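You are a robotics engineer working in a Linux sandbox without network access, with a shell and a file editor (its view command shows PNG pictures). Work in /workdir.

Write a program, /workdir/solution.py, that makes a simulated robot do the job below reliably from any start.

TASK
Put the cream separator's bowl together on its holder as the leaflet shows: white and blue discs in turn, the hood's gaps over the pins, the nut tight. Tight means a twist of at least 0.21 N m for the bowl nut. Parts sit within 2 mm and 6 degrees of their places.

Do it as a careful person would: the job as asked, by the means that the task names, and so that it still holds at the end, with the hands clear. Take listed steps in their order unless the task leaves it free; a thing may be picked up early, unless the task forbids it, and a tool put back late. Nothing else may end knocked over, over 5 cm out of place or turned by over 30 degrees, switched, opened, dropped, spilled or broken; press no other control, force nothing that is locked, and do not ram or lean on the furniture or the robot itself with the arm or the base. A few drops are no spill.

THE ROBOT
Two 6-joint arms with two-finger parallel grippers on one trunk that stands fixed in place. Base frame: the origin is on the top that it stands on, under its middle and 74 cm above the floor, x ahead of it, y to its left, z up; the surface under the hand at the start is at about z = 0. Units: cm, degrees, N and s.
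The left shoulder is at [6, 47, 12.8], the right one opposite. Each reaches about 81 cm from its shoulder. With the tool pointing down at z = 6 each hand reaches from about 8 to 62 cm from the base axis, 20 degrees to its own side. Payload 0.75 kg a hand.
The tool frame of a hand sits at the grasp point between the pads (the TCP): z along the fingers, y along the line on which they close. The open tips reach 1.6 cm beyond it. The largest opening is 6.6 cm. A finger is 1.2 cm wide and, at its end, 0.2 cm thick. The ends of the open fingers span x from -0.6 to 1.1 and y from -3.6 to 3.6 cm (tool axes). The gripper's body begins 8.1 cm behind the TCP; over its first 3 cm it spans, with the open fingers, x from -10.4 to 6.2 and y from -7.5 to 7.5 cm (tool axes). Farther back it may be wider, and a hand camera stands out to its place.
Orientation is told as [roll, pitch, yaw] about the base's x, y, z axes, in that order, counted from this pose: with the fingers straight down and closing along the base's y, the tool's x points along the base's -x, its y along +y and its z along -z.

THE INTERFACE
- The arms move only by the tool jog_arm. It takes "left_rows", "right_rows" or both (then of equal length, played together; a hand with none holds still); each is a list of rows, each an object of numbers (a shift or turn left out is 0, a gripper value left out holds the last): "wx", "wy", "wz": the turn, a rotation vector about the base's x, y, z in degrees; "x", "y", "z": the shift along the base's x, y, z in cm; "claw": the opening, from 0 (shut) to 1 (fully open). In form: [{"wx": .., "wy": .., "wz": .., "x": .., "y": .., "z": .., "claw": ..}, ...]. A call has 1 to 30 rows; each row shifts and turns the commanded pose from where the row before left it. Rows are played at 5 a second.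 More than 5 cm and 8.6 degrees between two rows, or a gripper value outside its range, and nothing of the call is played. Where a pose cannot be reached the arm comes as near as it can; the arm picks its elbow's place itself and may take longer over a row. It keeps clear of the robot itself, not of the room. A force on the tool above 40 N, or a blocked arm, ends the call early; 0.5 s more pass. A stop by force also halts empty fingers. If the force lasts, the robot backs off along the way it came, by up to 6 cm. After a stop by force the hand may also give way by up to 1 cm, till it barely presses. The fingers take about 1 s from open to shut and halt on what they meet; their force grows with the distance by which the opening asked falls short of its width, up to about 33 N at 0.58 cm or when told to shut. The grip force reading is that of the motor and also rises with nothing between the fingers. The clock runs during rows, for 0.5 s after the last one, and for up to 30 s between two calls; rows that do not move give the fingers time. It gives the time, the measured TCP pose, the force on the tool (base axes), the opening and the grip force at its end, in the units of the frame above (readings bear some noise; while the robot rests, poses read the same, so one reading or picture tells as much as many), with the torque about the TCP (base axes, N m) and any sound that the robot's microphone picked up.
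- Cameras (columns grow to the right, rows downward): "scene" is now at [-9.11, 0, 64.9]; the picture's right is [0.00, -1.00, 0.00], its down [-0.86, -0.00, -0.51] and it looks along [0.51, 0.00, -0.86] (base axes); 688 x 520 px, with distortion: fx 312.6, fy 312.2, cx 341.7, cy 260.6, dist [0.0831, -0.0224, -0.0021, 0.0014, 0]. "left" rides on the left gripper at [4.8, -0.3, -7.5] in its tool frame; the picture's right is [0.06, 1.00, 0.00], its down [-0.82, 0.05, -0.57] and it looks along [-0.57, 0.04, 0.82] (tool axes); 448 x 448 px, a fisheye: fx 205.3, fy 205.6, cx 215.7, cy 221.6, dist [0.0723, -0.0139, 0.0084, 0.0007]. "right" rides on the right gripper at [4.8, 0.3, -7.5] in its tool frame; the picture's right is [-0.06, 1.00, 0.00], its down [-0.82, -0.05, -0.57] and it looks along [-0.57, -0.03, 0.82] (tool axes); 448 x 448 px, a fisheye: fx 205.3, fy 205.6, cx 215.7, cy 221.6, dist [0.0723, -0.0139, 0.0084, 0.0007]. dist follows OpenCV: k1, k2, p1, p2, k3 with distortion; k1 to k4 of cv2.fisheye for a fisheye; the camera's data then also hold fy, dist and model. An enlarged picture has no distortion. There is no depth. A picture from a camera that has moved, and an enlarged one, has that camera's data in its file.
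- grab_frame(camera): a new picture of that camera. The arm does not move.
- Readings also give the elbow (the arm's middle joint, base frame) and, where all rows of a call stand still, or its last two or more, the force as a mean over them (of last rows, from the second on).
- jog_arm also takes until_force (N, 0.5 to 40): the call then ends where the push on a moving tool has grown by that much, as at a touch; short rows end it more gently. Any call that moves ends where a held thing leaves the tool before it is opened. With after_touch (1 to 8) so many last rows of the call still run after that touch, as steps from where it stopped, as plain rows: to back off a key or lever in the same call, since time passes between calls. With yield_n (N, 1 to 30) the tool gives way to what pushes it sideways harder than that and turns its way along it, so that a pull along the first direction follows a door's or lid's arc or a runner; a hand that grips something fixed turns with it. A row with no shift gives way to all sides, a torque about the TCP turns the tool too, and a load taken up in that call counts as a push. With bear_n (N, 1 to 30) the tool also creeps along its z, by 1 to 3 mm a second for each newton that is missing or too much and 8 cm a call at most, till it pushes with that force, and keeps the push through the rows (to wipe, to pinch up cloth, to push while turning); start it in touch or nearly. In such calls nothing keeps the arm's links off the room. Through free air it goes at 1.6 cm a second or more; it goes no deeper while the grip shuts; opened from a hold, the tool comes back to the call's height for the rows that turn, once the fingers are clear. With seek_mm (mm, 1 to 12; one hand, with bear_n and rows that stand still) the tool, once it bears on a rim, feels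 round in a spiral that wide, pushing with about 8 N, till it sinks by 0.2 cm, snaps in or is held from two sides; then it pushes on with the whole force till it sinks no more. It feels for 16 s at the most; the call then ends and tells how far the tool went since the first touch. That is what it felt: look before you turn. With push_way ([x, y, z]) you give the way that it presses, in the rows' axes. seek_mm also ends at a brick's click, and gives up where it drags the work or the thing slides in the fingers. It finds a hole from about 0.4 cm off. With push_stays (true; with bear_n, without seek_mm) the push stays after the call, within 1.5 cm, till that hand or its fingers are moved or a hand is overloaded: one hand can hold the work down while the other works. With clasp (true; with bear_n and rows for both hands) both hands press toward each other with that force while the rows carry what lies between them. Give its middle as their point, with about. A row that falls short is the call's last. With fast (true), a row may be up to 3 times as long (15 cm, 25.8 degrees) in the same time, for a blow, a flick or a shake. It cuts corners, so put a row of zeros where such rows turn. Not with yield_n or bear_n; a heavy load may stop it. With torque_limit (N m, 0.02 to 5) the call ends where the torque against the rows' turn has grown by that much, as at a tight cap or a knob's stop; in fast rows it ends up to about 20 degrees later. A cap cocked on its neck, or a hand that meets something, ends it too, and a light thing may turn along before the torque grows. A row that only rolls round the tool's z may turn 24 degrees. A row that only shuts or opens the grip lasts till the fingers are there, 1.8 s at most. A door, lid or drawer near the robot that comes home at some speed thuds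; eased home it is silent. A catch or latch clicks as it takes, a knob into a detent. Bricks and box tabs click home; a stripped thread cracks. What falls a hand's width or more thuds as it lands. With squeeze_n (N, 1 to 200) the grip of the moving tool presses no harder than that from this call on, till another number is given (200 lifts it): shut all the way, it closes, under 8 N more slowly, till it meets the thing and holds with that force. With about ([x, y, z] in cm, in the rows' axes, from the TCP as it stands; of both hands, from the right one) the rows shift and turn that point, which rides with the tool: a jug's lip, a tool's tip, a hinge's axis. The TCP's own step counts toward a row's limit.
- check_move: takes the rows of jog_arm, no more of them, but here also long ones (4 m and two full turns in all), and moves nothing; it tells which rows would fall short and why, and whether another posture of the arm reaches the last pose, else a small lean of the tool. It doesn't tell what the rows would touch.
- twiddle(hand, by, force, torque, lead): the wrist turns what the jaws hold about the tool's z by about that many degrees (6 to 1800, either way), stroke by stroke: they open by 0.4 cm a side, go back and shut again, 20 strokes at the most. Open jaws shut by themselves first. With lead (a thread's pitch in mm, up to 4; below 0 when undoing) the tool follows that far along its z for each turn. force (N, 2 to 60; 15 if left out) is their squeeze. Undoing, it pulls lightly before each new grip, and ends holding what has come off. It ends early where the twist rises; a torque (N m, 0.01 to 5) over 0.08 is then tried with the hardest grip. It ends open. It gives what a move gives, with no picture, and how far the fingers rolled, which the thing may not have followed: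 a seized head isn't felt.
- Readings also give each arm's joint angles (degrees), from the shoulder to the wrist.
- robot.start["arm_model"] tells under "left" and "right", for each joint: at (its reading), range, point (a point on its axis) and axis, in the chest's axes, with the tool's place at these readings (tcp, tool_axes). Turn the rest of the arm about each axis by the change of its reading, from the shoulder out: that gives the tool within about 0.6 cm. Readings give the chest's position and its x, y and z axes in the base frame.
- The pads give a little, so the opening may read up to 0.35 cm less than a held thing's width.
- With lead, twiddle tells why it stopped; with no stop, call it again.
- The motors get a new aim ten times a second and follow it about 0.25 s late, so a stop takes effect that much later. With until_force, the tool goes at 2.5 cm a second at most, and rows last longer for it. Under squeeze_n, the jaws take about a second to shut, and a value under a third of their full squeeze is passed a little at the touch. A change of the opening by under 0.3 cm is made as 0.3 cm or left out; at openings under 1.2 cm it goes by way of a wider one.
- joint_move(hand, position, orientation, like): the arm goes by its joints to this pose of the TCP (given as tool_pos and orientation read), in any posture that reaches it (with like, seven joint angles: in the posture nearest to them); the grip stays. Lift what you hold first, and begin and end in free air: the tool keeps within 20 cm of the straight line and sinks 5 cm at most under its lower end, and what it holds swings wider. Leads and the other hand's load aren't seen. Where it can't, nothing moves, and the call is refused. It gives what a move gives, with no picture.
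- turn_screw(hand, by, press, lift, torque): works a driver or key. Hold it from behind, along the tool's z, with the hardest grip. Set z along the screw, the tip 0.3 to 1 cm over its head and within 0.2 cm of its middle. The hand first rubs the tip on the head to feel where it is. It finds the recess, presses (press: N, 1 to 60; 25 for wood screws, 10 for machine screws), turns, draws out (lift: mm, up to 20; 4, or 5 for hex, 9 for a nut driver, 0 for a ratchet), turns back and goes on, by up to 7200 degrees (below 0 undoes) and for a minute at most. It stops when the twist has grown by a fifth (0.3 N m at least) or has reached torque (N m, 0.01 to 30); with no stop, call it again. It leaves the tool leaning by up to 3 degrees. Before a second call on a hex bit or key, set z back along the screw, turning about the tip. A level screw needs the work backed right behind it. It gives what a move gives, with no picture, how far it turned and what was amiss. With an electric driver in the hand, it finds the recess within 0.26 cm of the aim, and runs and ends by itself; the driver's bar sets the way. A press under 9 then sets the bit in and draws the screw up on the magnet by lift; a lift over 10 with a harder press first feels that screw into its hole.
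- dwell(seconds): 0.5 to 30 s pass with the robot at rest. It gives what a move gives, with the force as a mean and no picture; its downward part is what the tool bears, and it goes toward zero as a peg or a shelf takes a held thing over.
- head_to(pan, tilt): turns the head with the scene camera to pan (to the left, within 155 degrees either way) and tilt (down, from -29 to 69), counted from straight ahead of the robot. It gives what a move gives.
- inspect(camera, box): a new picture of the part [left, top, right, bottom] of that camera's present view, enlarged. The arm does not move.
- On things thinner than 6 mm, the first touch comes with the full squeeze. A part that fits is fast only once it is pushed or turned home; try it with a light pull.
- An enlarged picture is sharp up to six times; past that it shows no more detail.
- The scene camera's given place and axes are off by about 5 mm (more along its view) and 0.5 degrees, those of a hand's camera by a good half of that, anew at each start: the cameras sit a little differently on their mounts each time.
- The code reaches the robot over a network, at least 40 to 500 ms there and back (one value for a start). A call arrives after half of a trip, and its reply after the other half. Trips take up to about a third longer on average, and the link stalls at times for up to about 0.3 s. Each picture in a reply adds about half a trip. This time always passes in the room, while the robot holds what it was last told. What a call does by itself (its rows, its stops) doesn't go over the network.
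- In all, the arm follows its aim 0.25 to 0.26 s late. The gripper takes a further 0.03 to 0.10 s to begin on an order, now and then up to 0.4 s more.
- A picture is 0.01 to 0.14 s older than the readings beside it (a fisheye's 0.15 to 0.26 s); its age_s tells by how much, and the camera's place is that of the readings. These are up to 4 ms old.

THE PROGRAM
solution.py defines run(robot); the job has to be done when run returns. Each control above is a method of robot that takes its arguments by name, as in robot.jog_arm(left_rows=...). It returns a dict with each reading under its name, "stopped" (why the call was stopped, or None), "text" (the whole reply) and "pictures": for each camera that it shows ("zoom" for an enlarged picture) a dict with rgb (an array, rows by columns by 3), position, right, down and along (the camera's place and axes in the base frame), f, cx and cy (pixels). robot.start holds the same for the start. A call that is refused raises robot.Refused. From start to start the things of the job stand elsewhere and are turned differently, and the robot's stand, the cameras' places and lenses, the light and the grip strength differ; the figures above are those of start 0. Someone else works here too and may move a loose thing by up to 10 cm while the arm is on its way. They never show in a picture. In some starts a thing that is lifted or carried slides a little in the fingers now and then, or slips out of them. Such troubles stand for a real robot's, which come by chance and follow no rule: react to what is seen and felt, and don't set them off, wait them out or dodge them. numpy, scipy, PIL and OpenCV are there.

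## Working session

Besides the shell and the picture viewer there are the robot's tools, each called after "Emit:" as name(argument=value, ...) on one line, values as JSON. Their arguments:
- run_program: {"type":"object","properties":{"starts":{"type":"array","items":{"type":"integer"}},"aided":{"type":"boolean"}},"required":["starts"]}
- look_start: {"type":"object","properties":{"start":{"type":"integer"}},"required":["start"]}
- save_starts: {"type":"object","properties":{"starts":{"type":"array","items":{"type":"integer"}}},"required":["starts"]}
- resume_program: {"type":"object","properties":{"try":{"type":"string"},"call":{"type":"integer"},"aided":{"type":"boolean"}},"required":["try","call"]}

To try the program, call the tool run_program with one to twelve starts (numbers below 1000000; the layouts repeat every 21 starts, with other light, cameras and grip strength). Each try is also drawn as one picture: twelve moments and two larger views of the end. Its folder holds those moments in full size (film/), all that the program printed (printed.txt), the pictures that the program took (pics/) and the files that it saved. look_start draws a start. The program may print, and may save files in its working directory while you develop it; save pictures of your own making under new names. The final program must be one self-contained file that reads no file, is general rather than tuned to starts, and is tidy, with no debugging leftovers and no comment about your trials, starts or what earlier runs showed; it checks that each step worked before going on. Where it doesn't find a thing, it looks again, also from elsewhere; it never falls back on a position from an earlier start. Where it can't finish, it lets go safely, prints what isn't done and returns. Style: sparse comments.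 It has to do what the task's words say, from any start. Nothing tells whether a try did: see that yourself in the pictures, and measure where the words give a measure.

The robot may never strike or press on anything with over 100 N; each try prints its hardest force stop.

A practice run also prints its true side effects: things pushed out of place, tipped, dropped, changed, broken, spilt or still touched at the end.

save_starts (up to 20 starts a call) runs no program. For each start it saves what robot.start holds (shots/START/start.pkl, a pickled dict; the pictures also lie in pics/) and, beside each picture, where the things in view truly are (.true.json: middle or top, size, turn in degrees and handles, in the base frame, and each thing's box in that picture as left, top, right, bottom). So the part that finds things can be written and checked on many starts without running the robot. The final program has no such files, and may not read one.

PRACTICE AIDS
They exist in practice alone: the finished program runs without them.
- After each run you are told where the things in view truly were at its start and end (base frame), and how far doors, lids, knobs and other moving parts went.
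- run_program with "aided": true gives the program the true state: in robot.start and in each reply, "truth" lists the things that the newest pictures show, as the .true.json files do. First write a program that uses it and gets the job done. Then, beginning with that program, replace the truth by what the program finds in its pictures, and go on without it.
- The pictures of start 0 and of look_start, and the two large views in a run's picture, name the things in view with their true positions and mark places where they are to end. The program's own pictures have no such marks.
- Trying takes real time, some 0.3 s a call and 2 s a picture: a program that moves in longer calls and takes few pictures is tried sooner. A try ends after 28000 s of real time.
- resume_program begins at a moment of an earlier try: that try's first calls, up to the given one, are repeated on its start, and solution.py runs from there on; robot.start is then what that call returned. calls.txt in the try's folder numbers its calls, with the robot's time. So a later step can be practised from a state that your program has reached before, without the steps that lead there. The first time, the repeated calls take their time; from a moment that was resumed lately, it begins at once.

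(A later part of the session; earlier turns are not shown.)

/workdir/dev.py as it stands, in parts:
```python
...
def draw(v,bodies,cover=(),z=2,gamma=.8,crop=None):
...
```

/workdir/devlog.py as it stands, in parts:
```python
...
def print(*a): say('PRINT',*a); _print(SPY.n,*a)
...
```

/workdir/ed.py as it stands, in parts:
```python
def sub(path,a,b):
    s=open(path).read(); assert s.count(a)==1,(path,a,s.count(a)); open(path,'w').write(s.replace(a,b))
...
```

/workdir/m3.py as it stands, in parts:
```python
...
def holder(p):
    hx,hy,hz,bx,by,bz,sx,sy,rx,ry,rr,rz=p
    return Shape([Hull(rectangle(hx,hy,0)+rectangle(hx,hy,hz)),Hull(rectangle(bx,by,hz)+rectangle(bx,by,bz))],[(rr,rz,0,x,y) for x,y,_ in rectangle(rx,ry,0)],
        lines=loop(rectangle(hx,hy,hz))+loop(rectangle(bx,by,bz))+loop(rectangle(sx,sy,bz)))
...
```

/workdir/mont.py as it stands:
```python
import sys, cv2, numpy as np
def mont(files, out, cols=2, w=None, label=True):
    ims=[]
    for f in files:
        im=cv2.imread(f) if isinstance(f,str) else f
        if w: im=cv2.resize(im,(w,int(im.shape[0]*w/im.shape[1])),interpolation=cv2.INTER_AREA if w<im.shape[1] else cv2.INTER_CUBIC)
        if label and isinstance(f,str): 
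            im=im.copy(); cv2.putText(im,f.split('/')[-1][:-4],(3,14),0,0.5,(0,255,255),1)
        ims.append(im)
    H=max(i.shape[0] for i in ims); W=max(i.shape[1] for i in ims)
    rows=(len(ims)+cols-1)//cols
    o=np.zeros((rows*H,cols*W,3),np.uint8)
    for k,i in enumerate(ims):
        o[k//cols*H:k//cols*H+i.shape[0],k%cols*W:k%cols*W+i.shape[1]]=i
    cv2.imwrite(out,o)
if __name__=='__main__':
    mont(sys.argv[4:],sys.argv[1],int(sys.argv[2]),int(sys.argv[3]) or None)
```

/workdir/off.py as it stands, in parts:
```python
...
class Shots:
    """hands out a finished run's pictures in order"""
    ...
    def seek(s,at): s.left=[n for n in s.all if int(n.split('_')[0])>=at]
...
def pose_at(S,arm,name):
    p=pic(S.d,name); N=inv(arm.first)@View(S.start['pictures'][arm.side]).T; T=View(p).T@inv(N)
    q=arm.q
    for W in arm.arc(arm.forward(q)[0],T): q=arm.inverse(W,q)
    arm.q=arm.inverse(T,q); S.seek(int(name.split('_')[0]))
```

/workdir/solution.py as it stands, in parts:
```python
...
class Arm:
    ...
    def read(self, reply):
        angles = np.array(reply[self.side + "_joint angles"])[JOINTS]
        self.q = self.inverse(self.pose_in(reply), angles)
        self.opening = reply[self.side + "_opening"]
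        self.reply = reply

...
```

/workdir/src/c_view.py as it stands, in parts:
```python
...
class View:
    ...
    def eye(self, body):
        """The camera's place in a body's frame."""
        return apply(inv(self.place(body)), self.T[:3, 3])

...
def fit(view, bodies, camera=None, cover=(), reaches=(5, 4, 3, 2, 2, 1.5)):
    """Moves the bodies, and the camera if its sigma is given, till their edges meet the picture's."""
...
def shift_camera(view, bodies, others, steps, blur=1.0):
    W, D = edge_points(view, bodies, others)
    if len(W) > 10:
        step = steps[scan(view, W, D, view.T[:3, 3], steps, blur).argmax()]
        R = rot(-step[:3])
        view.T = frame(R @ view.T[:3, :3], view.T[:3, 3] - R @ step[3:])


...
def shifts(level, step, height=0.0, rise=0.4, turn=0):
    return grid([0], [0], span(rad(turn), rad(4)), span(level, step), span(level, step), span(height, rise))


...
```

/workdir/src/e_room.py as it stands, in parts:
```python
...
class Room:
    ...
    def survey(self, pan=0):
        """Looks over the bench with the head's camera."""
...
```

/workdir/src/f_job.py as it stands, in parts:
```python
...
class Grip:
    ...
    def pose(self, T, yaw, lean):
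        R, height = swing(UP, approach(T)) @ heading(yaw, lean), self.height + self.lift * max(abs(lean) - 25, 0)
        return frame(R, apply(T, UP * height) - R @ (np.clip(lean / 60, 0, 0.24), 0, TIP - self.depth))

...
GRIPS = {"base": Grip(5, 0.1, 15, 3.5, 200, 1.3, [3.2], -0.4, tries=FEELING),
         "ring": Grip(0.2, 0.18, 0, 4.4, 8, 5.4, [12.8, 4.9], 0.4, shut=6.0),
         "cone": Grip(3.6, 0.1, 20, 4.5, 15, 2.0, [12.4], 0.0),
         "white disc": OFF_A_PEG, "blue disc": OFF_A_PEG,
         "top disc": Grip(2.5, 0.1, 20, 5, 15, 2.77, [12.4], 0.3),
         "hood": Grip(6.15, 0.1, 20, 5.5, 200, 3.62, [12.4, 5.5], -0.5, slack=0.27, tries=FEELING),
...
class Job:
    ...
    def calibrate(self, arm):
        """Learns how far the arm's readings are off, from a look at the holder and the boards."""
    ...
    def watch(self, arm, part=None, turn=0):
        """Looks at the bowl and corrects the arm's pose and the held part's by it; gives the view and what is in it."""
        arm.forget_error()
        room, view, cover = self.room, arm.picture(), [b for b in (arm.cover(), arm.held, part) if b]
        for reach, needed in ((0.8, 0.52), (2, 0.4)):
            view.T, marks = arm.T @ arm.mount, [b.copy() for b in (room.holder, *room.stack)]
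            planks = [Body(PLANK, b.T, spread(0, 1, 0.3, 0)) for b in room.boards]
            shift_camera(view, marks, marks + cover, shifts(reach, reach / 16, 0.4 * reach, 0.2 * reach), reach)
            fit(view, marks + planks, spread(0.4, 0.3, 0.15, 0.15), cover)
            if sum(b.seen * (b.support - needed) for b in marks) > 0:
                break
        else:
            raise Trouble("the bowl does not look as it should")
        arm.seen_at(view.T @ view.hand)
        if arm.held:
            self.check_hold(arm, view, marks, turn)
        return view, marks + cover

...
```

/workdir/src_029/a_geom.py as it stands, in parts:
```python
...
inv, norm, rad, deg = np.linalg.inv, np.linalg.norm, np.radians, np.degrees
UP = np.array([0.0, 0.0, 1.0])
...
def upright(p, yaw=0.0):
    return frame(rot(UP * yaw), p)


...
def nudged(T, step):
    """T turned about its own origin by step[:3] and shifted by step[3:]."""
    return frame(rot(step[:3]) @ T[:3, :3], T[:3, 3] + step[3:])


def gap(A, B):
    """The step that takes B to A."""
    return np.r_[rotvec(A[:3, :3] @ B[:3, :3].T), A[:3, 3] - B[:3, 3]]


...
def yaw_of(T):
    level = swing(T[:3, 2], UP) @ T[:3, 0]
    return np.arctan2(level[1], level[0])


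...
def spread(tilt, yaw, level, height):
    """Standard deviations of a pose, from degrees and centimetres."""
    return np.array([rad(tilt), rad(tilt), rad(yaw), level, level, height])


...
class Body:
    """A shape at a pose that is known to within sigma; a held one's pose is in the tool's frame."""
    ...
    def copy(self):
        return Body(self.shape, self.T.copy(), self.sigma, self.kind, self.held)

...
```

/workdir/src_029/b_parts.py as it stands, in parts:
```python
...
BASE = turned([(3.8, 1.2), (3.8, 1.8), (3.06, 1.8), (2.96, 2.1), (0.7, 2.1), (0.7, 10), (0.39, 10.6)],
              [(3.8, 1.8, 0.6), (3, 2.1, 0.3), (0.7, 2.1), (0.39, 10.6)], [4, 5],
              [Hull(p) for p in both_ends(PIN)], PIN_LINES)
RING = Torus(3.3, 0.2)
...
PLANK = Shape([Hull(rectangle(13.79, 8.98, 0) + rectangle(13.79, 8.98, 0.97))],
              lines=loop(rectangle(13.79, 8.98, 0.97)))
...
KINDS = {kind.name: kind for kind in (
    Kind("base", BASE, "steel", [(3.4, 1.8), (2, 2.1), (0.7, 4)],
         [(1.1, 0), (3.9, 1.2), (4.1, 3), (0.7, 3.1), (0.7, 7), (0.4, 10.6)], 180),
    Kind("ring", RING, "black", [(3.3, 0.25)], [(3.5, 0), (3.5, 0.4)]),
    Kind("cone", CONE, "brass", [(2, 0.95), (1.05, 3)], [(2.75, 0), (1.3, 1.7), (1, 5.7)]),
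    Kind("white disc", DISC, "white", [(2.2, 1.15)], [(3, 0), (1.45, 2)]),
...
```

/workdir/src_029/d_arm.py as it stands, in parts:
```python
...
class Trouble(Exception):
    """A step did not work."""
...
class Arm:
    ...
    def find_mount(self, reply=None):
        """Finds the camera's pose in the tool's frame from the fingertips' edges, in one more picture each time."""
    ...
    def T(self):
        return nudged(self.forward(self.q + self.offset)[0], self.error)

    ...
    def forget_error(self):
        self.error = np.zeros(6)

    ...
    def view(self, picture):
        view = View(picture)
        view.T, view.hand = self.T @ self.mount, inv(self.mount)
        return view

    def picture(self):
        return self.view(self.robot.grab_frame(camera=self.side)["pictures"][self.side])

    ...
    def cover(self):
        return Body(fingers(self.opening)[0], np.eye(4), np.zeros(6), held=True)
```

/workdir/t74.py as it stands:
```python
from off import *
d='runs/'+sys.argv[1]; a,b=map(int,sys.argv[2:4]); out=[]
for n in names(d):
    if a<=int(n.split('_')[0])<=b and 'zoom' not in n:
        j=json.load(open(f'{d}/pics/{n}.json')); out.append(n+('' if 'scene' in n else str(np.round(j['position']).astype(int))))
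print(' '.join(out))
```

View /workdir/pics/a.png

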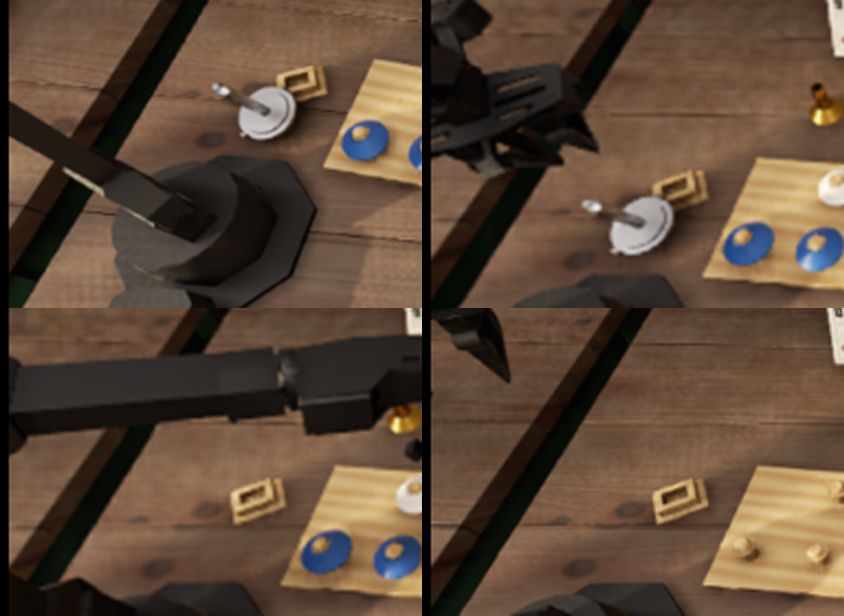

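```bash
cd /workdir && cat runs/029_start435/printed.txt; python3 t74.py 029_start435 1 900 | sed 's/  */ /g; s/\[ /[/g' | fold -w 220
```

```text
Setback: the bowl does not look as it should
002_right[24 -53 32] 005_left[24 53 31] 007_scene 018_right[24 -2 19] 019_right[24 -2 19] 026_left[23 11 20] 027_left[23 11 20] 032_left[21 54 20] 039_left[21 55 13] 047_left[21 55 16] 052_left[25 11 17] 056_left[25 11 1
6] 058_left[25 11 15] 061_left[25 11 16] 068_left[24 11 16] 071_left[24 11 16] 074_left[24 11 14] 078_left[24 11 21] 086_right[10 -36 15] 090_right[10 -36 10] 095_right[10 -37 14] 099_right[24 -1 22] 101_right[24 0 21] 1
03_right[24 0 13] 104_right[24 0 13] 108_right[24 0 13] 111_right[25 0 13] 115_right[25 0 13] 117_right[25 0 12] 119_right[25 0 12] 123_right[24 -1 22] 125_right[24 0 21] 127_right[24 0 13] 128_right[24 0 13] 134_right[2
5 0 13] 139_right[25 0 13] 144_right[25 0 13] 149_right[25 0 13] 154_right[25 0 12] 158_right[25 0 21] 165_left[45 32 15] 170_left[45 33 10] 175_left[45 33 14] 179_left[23 11 25] 182_left[23 11 23] 184_left[23 11 15] 188
_left[23 11 20] 192_left[16 23 13] 197_left[15 23 9] 202_left[15 23 13] 204_left[23 11 21] 206_left[23 11 20] 208_left[23 11 15] 209_left[23 11 15] 212_left[23 11 15] 215_left[23 11 15] 217_left[23 11 13] 219_left[23 11 
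11] 223_left[23 11 20] 227_left[17 32 13] 233_left[16 32 9] 237_left[16 32 13] 240_left[23 11 21] 242_left[23 11 20] 244_left[23 11 20] 246_left[23 10 16] 247_left[23 10 16] 252_left[23 11 15] 254_left[23 11 15] 257_left
[23 11 14] 259_left[23 11 12] 263_left[23 11 21] 266_left[25 22 13] 274_left[25 23 9] 279_left[24 23 13] 281_left[23 11 21] 283_left[23 11 20] 286_left[23 11 15] 287_left[23 11 15] 290_left[23 11 15] 292_left[23 11 13] 2
94_left[23 11 12] 298_left[23 11 20] 303_left[13 36 13] 312_left[15 37 10] 318_left[15 37 14] 321_left[23 10 22] 323_left[24 10 20] 325_left[24 10 16] 326_left[24 10 16] 328_left[23 10 16] 330_left[23 10 14] 332_left[23 
10 13] 336_left[23 10 21] 340_left[25 31 13] 347_left[24 31 9] 351_left[24 31 13] 353_left[23 11 20] 359_left[23 11 19] 361_left[23 11 15] 362_left[23 11 15] 367_left[23 11 15] 370_left[23 11 15] 373_left[23 11 15] 375_l
eft[23 11 13] 377_left[23 11 12] 382_left[23 11 20] 388_right[39 -14 13] 394_right[40 -13 9] 399_right[40 -13 13] 401_right[24 -1 20] 403_right[24 -2 19] 405_right[24 -2 14] 406_right[24 -2 14] 411_right[24 -1 14] 415_ri
ght[23 -1 14] 417_right[23 -1 13] 419_right[24 -1 13] 423_right[23 -2 20] 426_right[23 -14 13] 431_right[22 -14 8] 435_right[22 -14 13] 438_right[23 -1 20] 440_right[24 -1 19] 442_right[24 -1 15] 443_right[24 -1 15] 448_
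right[24 -1 14] 450_right[24 -1 13] 452_right[24 -1 13] 456_right[24 -1 21] 459_right[21 -30 13] 467_right[20 -30 8] 472_right[20 -30 13] 474_right[24 -1 20] 477_right[24 -1 19] 479_right[24 -1 15] 480_right[24 -1 15] 48
4_right[24 -1 15] 487_right[24 -1 13] 491_right[24 -1 20] 494_right[23 -23 13] 499_right[23 -24 8] 504_right[22 -23 13] 506_right[24 -2 20] 508_right[24 -1 20] 510_right[24 -1 15] 512_right[24 -1 15] 516_right[24 -1 15] 
518_right[24 -1 14] 522_right[24 -2 20] 525_right[30 -22 14] 529_right[30 -22 11] 534_right[30 -22 15] 536_right[24 -1 22] 540_right[24 -1 22] 542_right[24 -1 17] 546_right[24 -1 20] 549_right[37 -35 16] 555_right[36 -35
 13] 560_right[36 -35 17] 565_right[24 -2 26] 568_right[25 -2 26] 570_right[25 -2 19] 571_right[25 -2 19] 575_right[25 -2 19] 578_right[25 -2 19] 582_right[25 -2 19] 584_right[25 -2 17] 588_right[25 -1 20] 592_right[17 -
25 14] 599_right[17 -25 8] 604_right[17 -25 13] 607_right[24 -1 22] 613_right[24 0 21] 618_right[24 -1 21] 623_right[24 -1 21] 625_right[24 -1 20] 629_right[24 0 21] 636_left[25 0 25] 642_left[25 0 22] 646_left[25 0 22] 
650_left[25 0 22] 660_left[25 0 22] 663_left[25 0 22] 672_left[25 0 22] 683_left[25 0 21] 687_left[25 0 21] 696_left[25 0 22] 701_left[25 0 21] 711_left[25 0 21] 716_left[25 0 21] 720_left[25 0 21] 730_left[25 0 21] 735_
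left[25 0 21] 739_left[25 0 21] 748_left[25 0 21] 753_left[25 0 21] 757_left[25 0 21] 761_left[25 0 21] 769_left[23 9 21] 774_left[23 9 21] 778_left[24 9 21] 782_left[23 9 20]
```

```bash
cd /workdir && python3 - <<'E'
import cv2,numpy as np
d='runs/029_start435/pics/'
ims=[cv2.imread(d+f'{n}_right.png') for n in(108,115,117,119,149,154)]
cv2.imwrite('pics/a.png',np.vstack([np.hstack(ims[:3]),np.hstack(ims[3:])]))
E
```

```text
(no output)
```

View /workdir/pics/a.png

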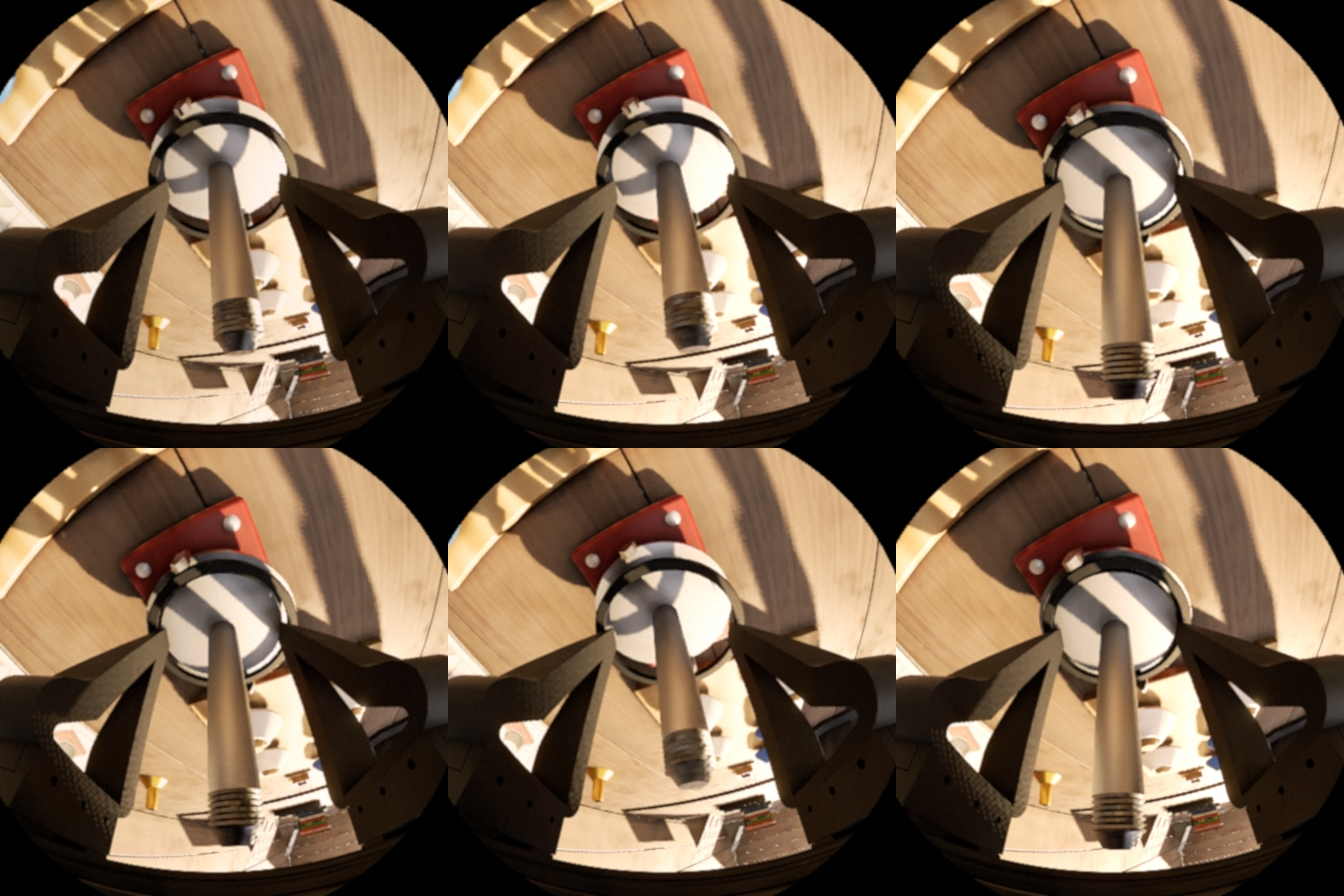

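```bash
cd /workdir && export OMP_NUM_THREADS=1 && cat > t86.py <<'E'
from off import *
S=Shots('029_start435'); j=Job(S); r=j.room; arm=j.arms[1]
pose_at(S,arm,'002_right'); arm.find_mount(); S.seek(7); r.survey(0)
j.travel=lambda *a,**k:0
pose_at(S,arm,'018_right'); j.calibrate(arm)
r.stack=[Body(BASE,upright(r.holder.p+UP*1.4,yaw_of(r.holder.T)),spread(.2,.5,.03,.02),KINDS['base'])]
_fit=fit
import dev
def spy(view,bodies,*a,**k):
    _fit(view,bodies,*a,**k); spy.last=view,bodies
    print('   ',[(int(b.seen),round(float(b.support),2)) for b in bodies])
dev.fit=spy
arm.opening=5.4; ims=[]
j.check_hold=lambda *a:0
for n in(108,115,117,119,149,154):
    pose_at(S,arm,f'{n}_right'); print(n)
    arm.held=Body(RING,inv(arm.T)@upright(np.r_[arm.T[:2,3],0]),kind=KINDS['ring'],held=True); arm.held.T=inv(GRIPS['ring'].pose(np.eye(4),0,0))
    try: j.watch(arm)
    except Trouble as e: print(e)
    ims.append(draw(spy.last[0],spy.last[1],[arm.cover(),arm.held],z=1))
cv2.imwrite('pics/a.png',np.vstack([np.hstack(ims[:3]),np.hstack(ims[3:])]))
E
python3 t86.py; grep -h " watch#" runs/02[5-8]_start*/log.txt | awk '{for(i=1;i<=NF;i++) if($i=="sup") print $(i+1)}' | sort -n | awk '{a[NR]=$1} END{print NR,a[1],a[int(NR*.001)+1],a[int(NR*.01)],a[int(NR*.05)],a[int(NR*.5)]}'
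```

```text
108
    [(93, 0.65), (325, 0.51), (31, 0.87), (40, 0.62)]
115
    [(94, 0.7), (324, 0.51), (30, 0.73), (40, 0.53)]
117
    [(99, 0.67), (313, 0.31), (33, 0.82), (36, 0.53)]
    [(94, 0.33), (330, 0.36), (35, 0.4), (42, 0.93)]
the bowl does not look as it should
119
    [(98, 0.68), (311, 0.41), (34, 0.88), (36, 0.56)]
    [(95, 0.52), (329, 0.39), (33, 0.42), (38, 0.97)]
149
    [(94, 0.51), (325, 0.52), (39, 0.67), (41, 0.8)]
    [(94, 0.48), (325, 0.51), (39, 0.67), (41, 0.8)]
154
    [(99, 0.57), (313, 0.35), (34, 0.74), (33, 0.45)]
    [(102, 0.63), (315, 0.4), (33, 0.79), (30, 0.53)]
2950 0.55 0.58 0.64 0.69 0.81
```

View /workdir/pics/a.png

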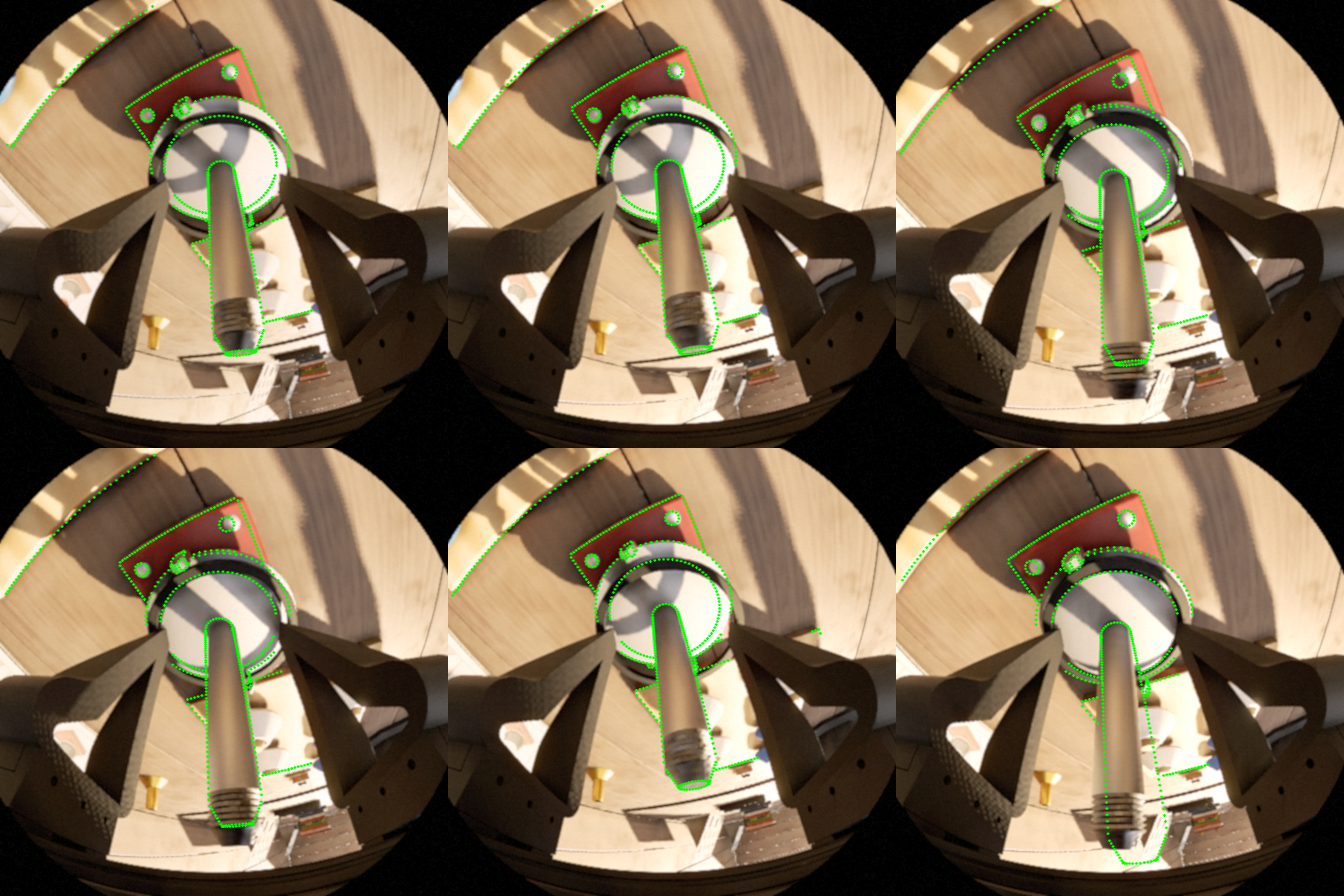

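```bash
cd /workdir && export OMP_NUM_THREADS=1 && cat > t87.py <<'E'
from off import *
S=Shots('029_start435'); j=Job(S); r=j.room; arm=j.arms[1]
pose_at(S,arm,'002_right'); arm.find_mount(); S.seek(7); r.survey(0)
j.travel=lambda *a,**k:0
pose_at(S,arm,'018_right'); j.calibrate(arm); print('offset',arm.offset,'holder',r.holder.p,deg(yaw_of(r.holder.T)))
a=j.arms[0]; pose_at(S,a,'005_left'); a.find_mount(); pose_at(S,a,'026_left'); j.calibrate(a); print('offset',a.offset,'holder',r.holder.p,deg(yaw_of(r.holder.T)))
r.stack=[Body(BASE,upright(r.holder.p+UP*1.4,yaw_of(r.holder.T)),spread(.2,.5,.03,.02),KINDS['base'])]
arm.opening=5.4; ims=[]; rng=np.random.default_rng(0)
for n in(99,101,108,115,117,119,149,154):
    pose_at(S,arm,f'{n:03d}_right'); arm.forget_error()
    arm.held=Body(RING,inv(GRIPS['ring'].pose(np.eye(4),0,0)),kind=KINDS['ring'],held=True); view=arm.picture(); T0=view.T.copy(); cover=[arm.cover(),arm.held]; best=(0,)
    for trial in range(40):
        view.T=nudged(T0,rng.normal(size=6)*spread(1,1,.25,.25)); marks=[b.copy() for b in(r.holder,*r.stack)]; planks=[Body(PLANK,b.T,spread(0,1,.3,0)) for b in r.boards]
        marks[1].sigma=spread(.5,3,.1,.1)
        shift_camera(view,marks,marks+cover,shifts(.8,.05,.4,.1),.8)
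        fit(view,marks+planks,spread(2,2,.5,.5),cover,(8,6,5,4,3,2,2,1.5)); s=sum(b.seen*b.support for b in marks)/sum(b.seen for b in marks)
        if s>best[0]: best=s,view.T.copy(),marks+planks
    view.T=best[1]; g=gap(best[1],T0); gb=gap(best[2][1].T,r.stack[0].T); print(n,round(best[0],2),deg(g[:3]),g[3:],'base',deg(gb[:3]),gb[3:])
    ims.append(draw(view,best[2],cover,z=1))
cv2.imwrite('pics/a.png',np.vstack([np.hstack(ims[:4]),np.hstack(ims[4:])]))
E
python3 t87.py
```

```text
offset [-1.01 -1.59  2.49  2.25 -0.94  3.5 ] holder [26.33  4.55  0.  ] 89.9360291322685
offset [ 0.73  0.92 -0.25 -3.08  0.98  1.97] holder [26.33  4.55  0.  ] 89.89026341540105
99 0.54 [-1.19 -0.02  0.06] [-0.18  0.31 -0.16] base [-0.71 -0.62 -0.77] [ 0.06  0.08 -0.04]
101 0.55 [ 0.39  0.58 -0.39] [ 0.01 -0.3  -0.44] base [-0.53 -0.14 -0.32] [ 0.11  0.02 -0.16]
108 0.57 [-0.13  0.44  0.23] [ 0.02 -0.12 -0.14] base [ 0.38 -0.29  0.93] [ 0.05  0.03 -0.11]
115 0.55 [-0.13 -0.02  0.1 ] [-0.07 -0.05 -0.2 ] base [-1.03 -0.38 -0.29] [ 0.05  0.06 -0.03]
117 0.58 [-0.02 -3.1  -0.12] [-0.7  -0.03 -0.38] base [-1.47  0.52  0.08] [-0.09  0.08 -0.13]
119 0.56 [ 0.36 -1.8   0.01] [-0.44 -0.12 -0.3 ] base [-0.73  0.75 -0.1 ] [-0.01  0.09 -0.08]
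149 0.57 [-0.19  0.44 -0.03] [ 0.03 -0.03 -0.15] base [ 0.09 -0.12  0.93] [ 0.06  0.14 -0.13]
154 0.62 [-0.   -3.07 -0.24] [-0.68 -0.06 -0.36] base [-0.96  0.85  0.09] [-0.07  0.1  -0.11]
```

View /workdir/pics/a.png

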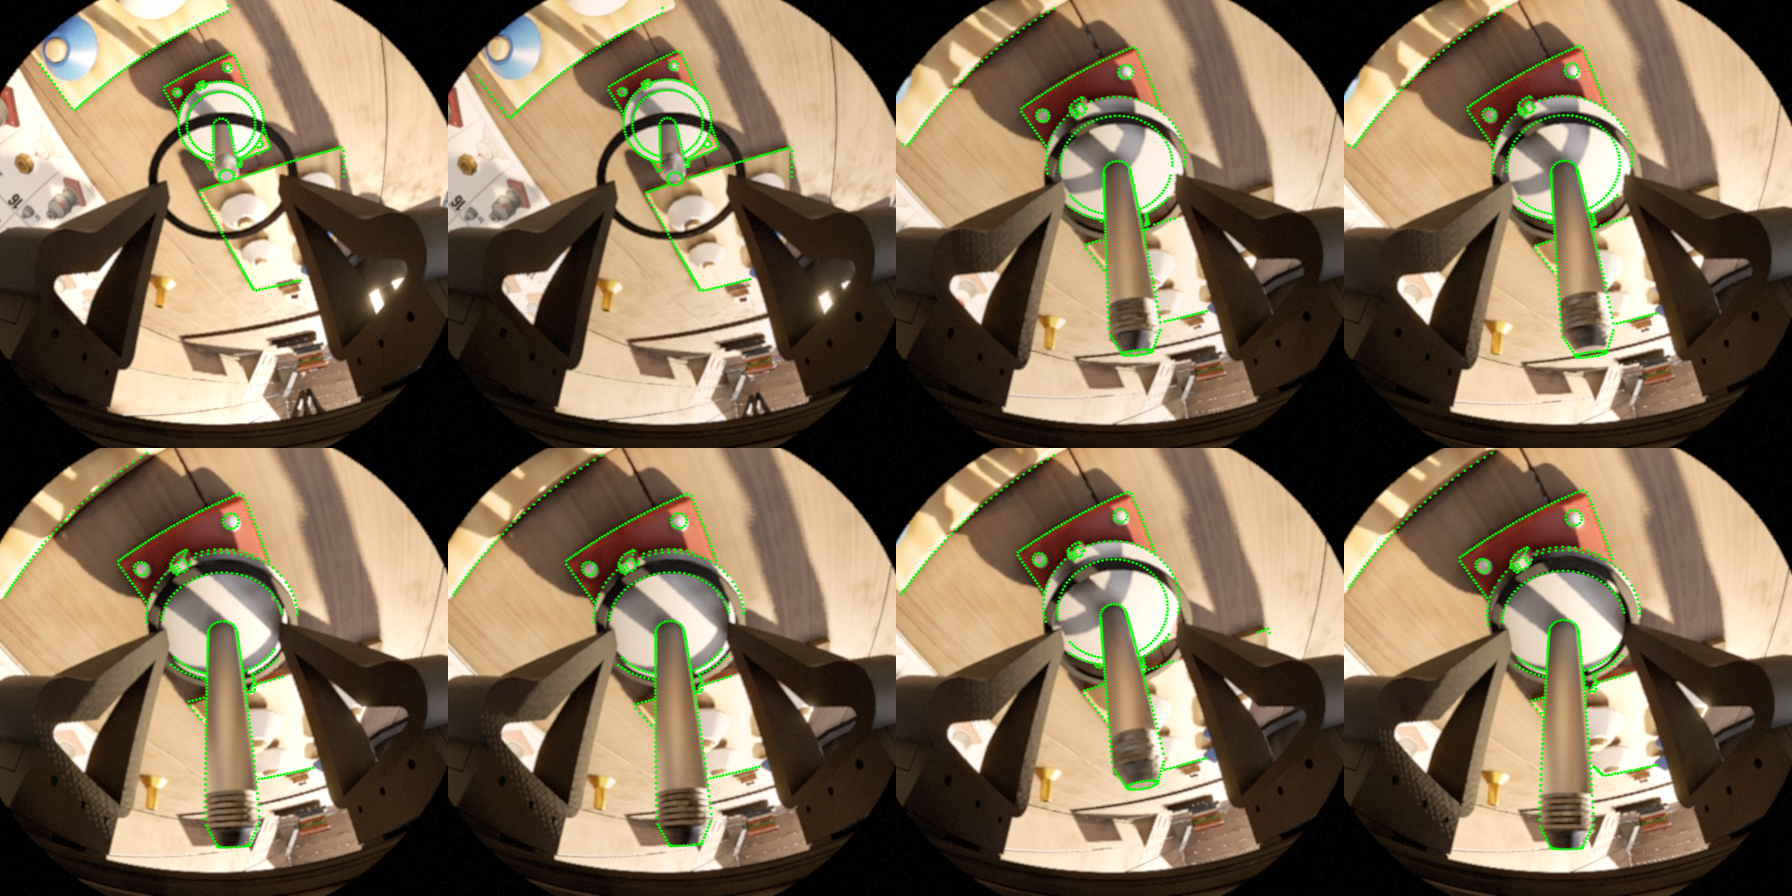

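```bash
cd /workdir && export OMP_NUM_THREADS=1 && python3 - <<'E'
from ed import *
sub(J,"""        for reach, needed in ((0.8, 0.52), (2, 0.4)):
""","""        fits = []
        for reach in (0.8, 2):
""")
sub(J,"""            if sum(b.seen * (b.support - needed) for b in marks) > 0:
                break
        else:
            raise Trouble("the bowl does not look as it should")
""","""            fits.append((sum(b.seen * b.support for b in marks) / (sum(b.seen for b in marks) + 1), view.T, marks))
            if fits[-1][0] > 0.52:
                break
        support, view.T, marks = max(fits, key=lambda result: result[0])
        if support < 0.36:
            raise Trouble("the bowl does not look as it should")
""")
E
python3 t86.py; cat src/a_geom.py | sed -n 1,60p; grep -n "class Body" -A28 src/a_geom.py
```

```text
108
    [(93, 0.65), (325, 0.51), (31, 0.87), (40, 0.62)]
115
    [(94, 0.7), (324, 0.51), (30, 0.73), (40, 0.53)]
117
    [(99, 0.67), (313, 0.31), (33, 0.82), (36, 0.53)]
    [(94, 0.33), (330, 0.36), (35, 0.4), (42, 0.93)]
119
    [(98, 0.68), (311, 0.41), (34, 0.88), (36, 0.56)]
    [(95, 0.52), (329, 0.39), (33, 0.42), (38, 0.97)]
149
    [(94, 0.51), (325, 0.52), (39, 0.67), (41, 0.8)]
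    [(94, 0.48), (325, 0.51), (39, 0.67), (41, 0.8)]
154
    [(99, 0.57), (313, 0.35), (34, 0.74), (33, 0.45)]
    [(102, 0.63), (315, 0.4), (33, 0.79), (30, 0.53)]
"""Puts the cream separator's bowl together on its holder, guided by the cameras."""
import itertools

import cv2
import numpy as np
from scipy.spatial import ConvexHull
from scipy.spatial.transform import Rotation

inv, norm, rad, deg = np.linalg.inv, np.linalg.norm, np.radians, np.degrees
UP = np.array([0.0, 0.0, 1.0])


# ---------------------------------------------------------------- geometry

def rot(vector):
    return cv2.Rodrigues(np.array(vector, float))[0]


def rotvec(R):
    return Rotation.from_matrix(R).as_rotvec()


def frame(R=np.eye(3), p=(0, 0, 0)):
    T = np.eye(4)
    T[:3, :3], T[:3, 3] = R, p
    return T


def upright(p, yaw=0.0):
    return frame(rot(UP * yaw), p)


def apply(T, X):
    return X @ T[:3, :3].T + T[:3, 3]


def unit(v):
    return v / np.maximum(norm(v, axis=-1, keepdims=True), 1e-12)


def nudged(T, step):
    """T turned about its own origin by step[:3] and shifted by step[3:]."""
    return frame(rot(step[:3]) @ T[:3, :3], T[:3, 3] + step[3:])


def gap(A, B):
    """The step that takes B to A."""
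    return np.r_[rotvec(A[:3, :3] @ B[:3, :3].T), A[:3, 3] - B[:3, 3]]


def swing(a, b):
    """The shortest turn from direction a to direction b."""
    axis = np.cross(a, b)
    return rot(unit(axis) * np.arctan2(norm(axis), a @ b))


def yaw_of(T):
    level = swing(T[:3, 2], UP) @ T[:3, 0]
    return np.arctan2(level[1], level[0])

207:class Body:
208-    """A shape at a pose that is known to within sigma; a held one's pose is in the tool's frame."""
209-
210-    def __init__(self, shape, T, sigma=np.zeros(6), kind=None, held=False):
211-        self.shape, self.T, self.sigma, self.kind, self.held = shape, T, sigma, kind, held
212-        self.support, self.seen = 0.0, 0
213-
214-    def copy(self):
215-        return Body(self.shape, self.T.copy(), self.sigma, self.kind, self.held)
216-
217-    @property
218-    def p(self):
219-        return self.T[:3, 3]
```

```bash
cd /workdir && export OMP_NUM_THREADS=1 && sed -n 60,206p src/a_geom.py; ./mk.sh final; awk 'length>120' solution.py | wc -l; grep -n "#" solution.py; python3 - <<'E'
import ast,re,collections
s=open('solution.py').read(); t=ast.parse(s)
names=[n.name for n in ast.walk(t) if isinstance(n,(ast.FunctionDef,ast.ClassDef))]+[x.id for n in t.body if isinstance(n,ast.Assign) for tg in n.targets for x in ast.walk(tg) if isinstance(x,ast.Name)]
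print([n for n in names if len(re.findall(r'\b'+n+r'\b',s))<2])
E
```

```text
def tilt_of(T):
    return deg(np.arccos(np.clip(T[2, 2], -1, 1)))


def wrap(angle, period=2 * np.pi):
    return (angle + period / 2) % period - period / 2


def spread(tilt, yaw, level, height):
    """Standard deviations of a pose, from degrees and centimetres."""
    return np.array([rad(tilt), rad(tilt), rad(yaw), level, level, height])


# ------------------------------------------------------------------ shapes

class Lathe:
    """A solid of revolution, given by (radius, height) pairs from the bottom up."""

    def __init__(self, profile, at=(0, 0, 0)):
        self.at = np.array(at, float)
        bands = [(*a, *b) for a, b in zip(profile, profile[1:]) if b[1] > a[1]]
        self.r0, self.z0, self.r1, self.z1 = np.array(bands, float).T
        self.middle = self.at + UP * (self.z0[0] + self.z1[-1]) / 2
        self.reach = np.hypot(max(r for r, _ in profile), (self.z1[-1] - self.z0[0]) / 2)

    def blocks(self, X, eye, grow):
        X, d = (X - self.at)[:, None], (eye - X)[:, None]
        dz = np.where(abs(d[..., 2]) < 1e-6, 1e-6, d[..., 2])
        ta, tb = (self.z0 - X[..., 2]) / dz, (self.z1 - X[..., 2]) / dz
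        lo, hi = np.maximum(np.minimum(ta, tb), 1e-4), np.minimum(np.maximum(ta, tb), 1)
        slope = (self.r1 - self.r0) / (self.z1 - self.z0)
        r, dr = self.r0 + grow + slope * (X[..., 2] - self.z0), slope * dz
        a = (d[..., :2] ** 2).sum(-1) - dr ** 2
        b = (X[..., :2] * d[..., :2]).sum(-1) - r * dr
        c = (X[..., :2] ** 2).sum(-1) - r ** 2
        nearest = np.clip(-b / np.where(a > 1e-9, a, 1e-9), lo, hi)
        inside = np.min([(a * t + 2 * b) * t + c for t in (lo, hi, nearest)], axis=0) < 0
        return (inside & (hi > lo)).any(1)


class Hull:
    """The convex solid around some points."""

    def __init__(self, points):
        points = np.array(points, float)
        self.planes = np.unique(ConvexHull(points).equations.round(6), axis=0)
        self.middle = (points.min(0) + points.max(0)) / 2
        self.reach = norm(points - self.middle, axis=1).max()

    def blocks(self, X, eye, grow):
        height = X @ self.planes[:, :3].T + self.planes[:, 3] - grow
        rate = (eye - X) @ self.planes[:, :3].T
        t = -height / np.where(abs(rate) < 1e-9, 1e-9, rate)
        enter = np.where(rate <= -1e-9, t, 0).max(1)
        leave = np.where(rate > -1e-9, t, 1).min(1)
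        return np.maximum(enter, 0) < np.minimum(leave, 1)


def blocked(solids, X, eye, grow):
    out = np.zeros(len(X), bool)
    way = unit(X - eye)
    for solid in solids:
        to = solid.middle - eye
        near = np.flatnonzero((to @ to - (way @ to) ** 2 < (solid.reach + 0.5) ** 2) & ~out)
        if len(near):
            out[near] = solid.blocks(X[near], eye, grow)
    return out


def rectangle(x, y, z):
    return [(x, y, z), (-x, y, z), (-x, -y, z), (x, -y, z)]


def rings(profile, count=12):
    a = np.arange(count) * 2 * np.pi / count
    return np.vstack([np.c_[r * np.cos(a), r * np.sin(a), np.full(count, z)] for r, z in profile])


def loop(corners):
    return list(zip(corners, corners[1:] + corners[:1]))


class Shape:
    """Solids, and the circles, flanks and lines on them that show as edges.

    A circle is (radius, height, wall, x, y); wall is the height of a thin band
    below it, negative where the band faces inward. A hollow shape shows its inside from below.
    """

    def __init__(self, solids, circles=(), flanks=(), lines=(), inside=None):
        self.solids, self.inside = list(solids), inside
        self.circles = [np.r_[c, 0, 0, 0][:5] for c in circles]
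        self.flanks = list(flanks)
        self.lines = [np.array(line, float) for line in lines]

    def edges(self, eye, f, pitch=3.0):
        """Points on the edges that show from eye, some pixels apart, and their directions."""
        if self.inside and norm(eye[:2]) < -1.4 * eye[2]:
            return self.inside.edges(eye, f, pitch)
        lines = list(self.lines)
        for (r0, z0), (r1, z1) in self.flanks:
            c = (r0 + (r1 - r0) / (z1 - z0) * (eye[2] - z0)) / max(norm(eye[:2]), 1e-6)
            if abs(c) < 0.97:
                for a in np.arctan2(eye[1], eye[0]) + np.array([1, -1]) * np.arccos(c):
                    u = np.array([np.cos(a), np.sin(a), 0])
                    lines.append(np.array([u * r0 + UP * z0, u * r1 + UP * z1]))
        X, D, E = [], [], []
        for k, (r, z, wall, x, y) in enumerate(self.circles):
            n = int(np.clip(2 * np.pi * r * f / norm(eye - (x, y, z)) / pitch, 8, 90))
            a = np.arange(n) * 2 * np.pi / n
            out = np.c_[np.cos(a), np.sin(a), np.zeros(n)]
            half = UP * np.copysign(wall / 2, eye[2] - z + abs(wall) / 2)
            near = r * out + (x, y, z - abs(wall) / 2) + half
            band = wall * f * (out * (eye - near)).sum(1) / ((eye - near) ** 2).sum(1)
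            wide = band > 2.5
            near[(band > 0) & ~wide] -= half
            X += [near, near[wide] - 2 * half]
            D.append(np.cross(UP, np.r_[out, out[wide]]))
            E.append(np.full(n + wide.sum(), k))
        for k, (a, b) in enumerate(lines, len(self.circles)):
            angle = np.arccos(min(unit(a - eye) @ unit(b - eye), 1))
            n = int(np.clip(angle * f / pitch, 1, 50))
            X.append(a + (np.arange(n)[:, None] + 0.75) / (n + 0.5) * (b - a))
            D.append(np.tile(unit(b - a), (n, 1)))
            E.append(np.full(n, k))
        X, D, E = np.vstack(X), np.vstack(D), np.concatenate(E)
        seen = ~blocked(self.solids, X, eye, -0.02)
        return X[seen], D[seen], E[seen]


class Torus(Shape):
    """A ring of round section that lies on the level 0."""

    def __init__(self, radius, cord):
        super().__init__([])
        self.radius, self.cord = radius, cord

    def edges(self, eye, f, pitch=3.0):
        n = int(np.clip(2 * np.pi * self.radius * f / norm(eye) / pitch, 8, 90))
        core = rings([(self.radius, self.cord)], n)
        D = np.cross(UP, core) / self.radius
        side = self.cord * unit(np.cross(D, core - eye))
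        return np.r_[core + side, core - side], np.r_[D, D], np.repeat([0, 1], n)


1921 solution.py
0
13:# ---------------------------------------------------------------- geometry
75:# ------------------------------------------------------------------ shapes
222:# The parts, each with its origin in the middle of its foot (cm).
330:# ------------------------------------------------------------------ seeing
639:    # Glare on a blue disc is white, too.
733:# -------------------------------------------------------------------- arms
741:# How far each joint trails its command, in degrees: always, and per cm of the hand's lever.
891:    # Ways are lists of true poses, one for each row.
1005:    # The hand's camera.
1028:# -------------------------------------------------------------------- room
1032:# Where each part rests at first (height, tilts to try) and the likeness that leaves no doubt about it.
1036:# The tilts that a fallen part may have.
1254:# --------------------------------------------------------------------- job
1257:# How far the tool can lean to set a part down, and the tilt from which that part still comes to rest upright.
1313:# The height of each part's foot in the bowl; the nut's before it is turned.
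1325:    # Getting about.
1364:    # Looking.
1505:    # Taking a part.
1616:    # Putting it on.
1828:    # The nut.
['run']
```

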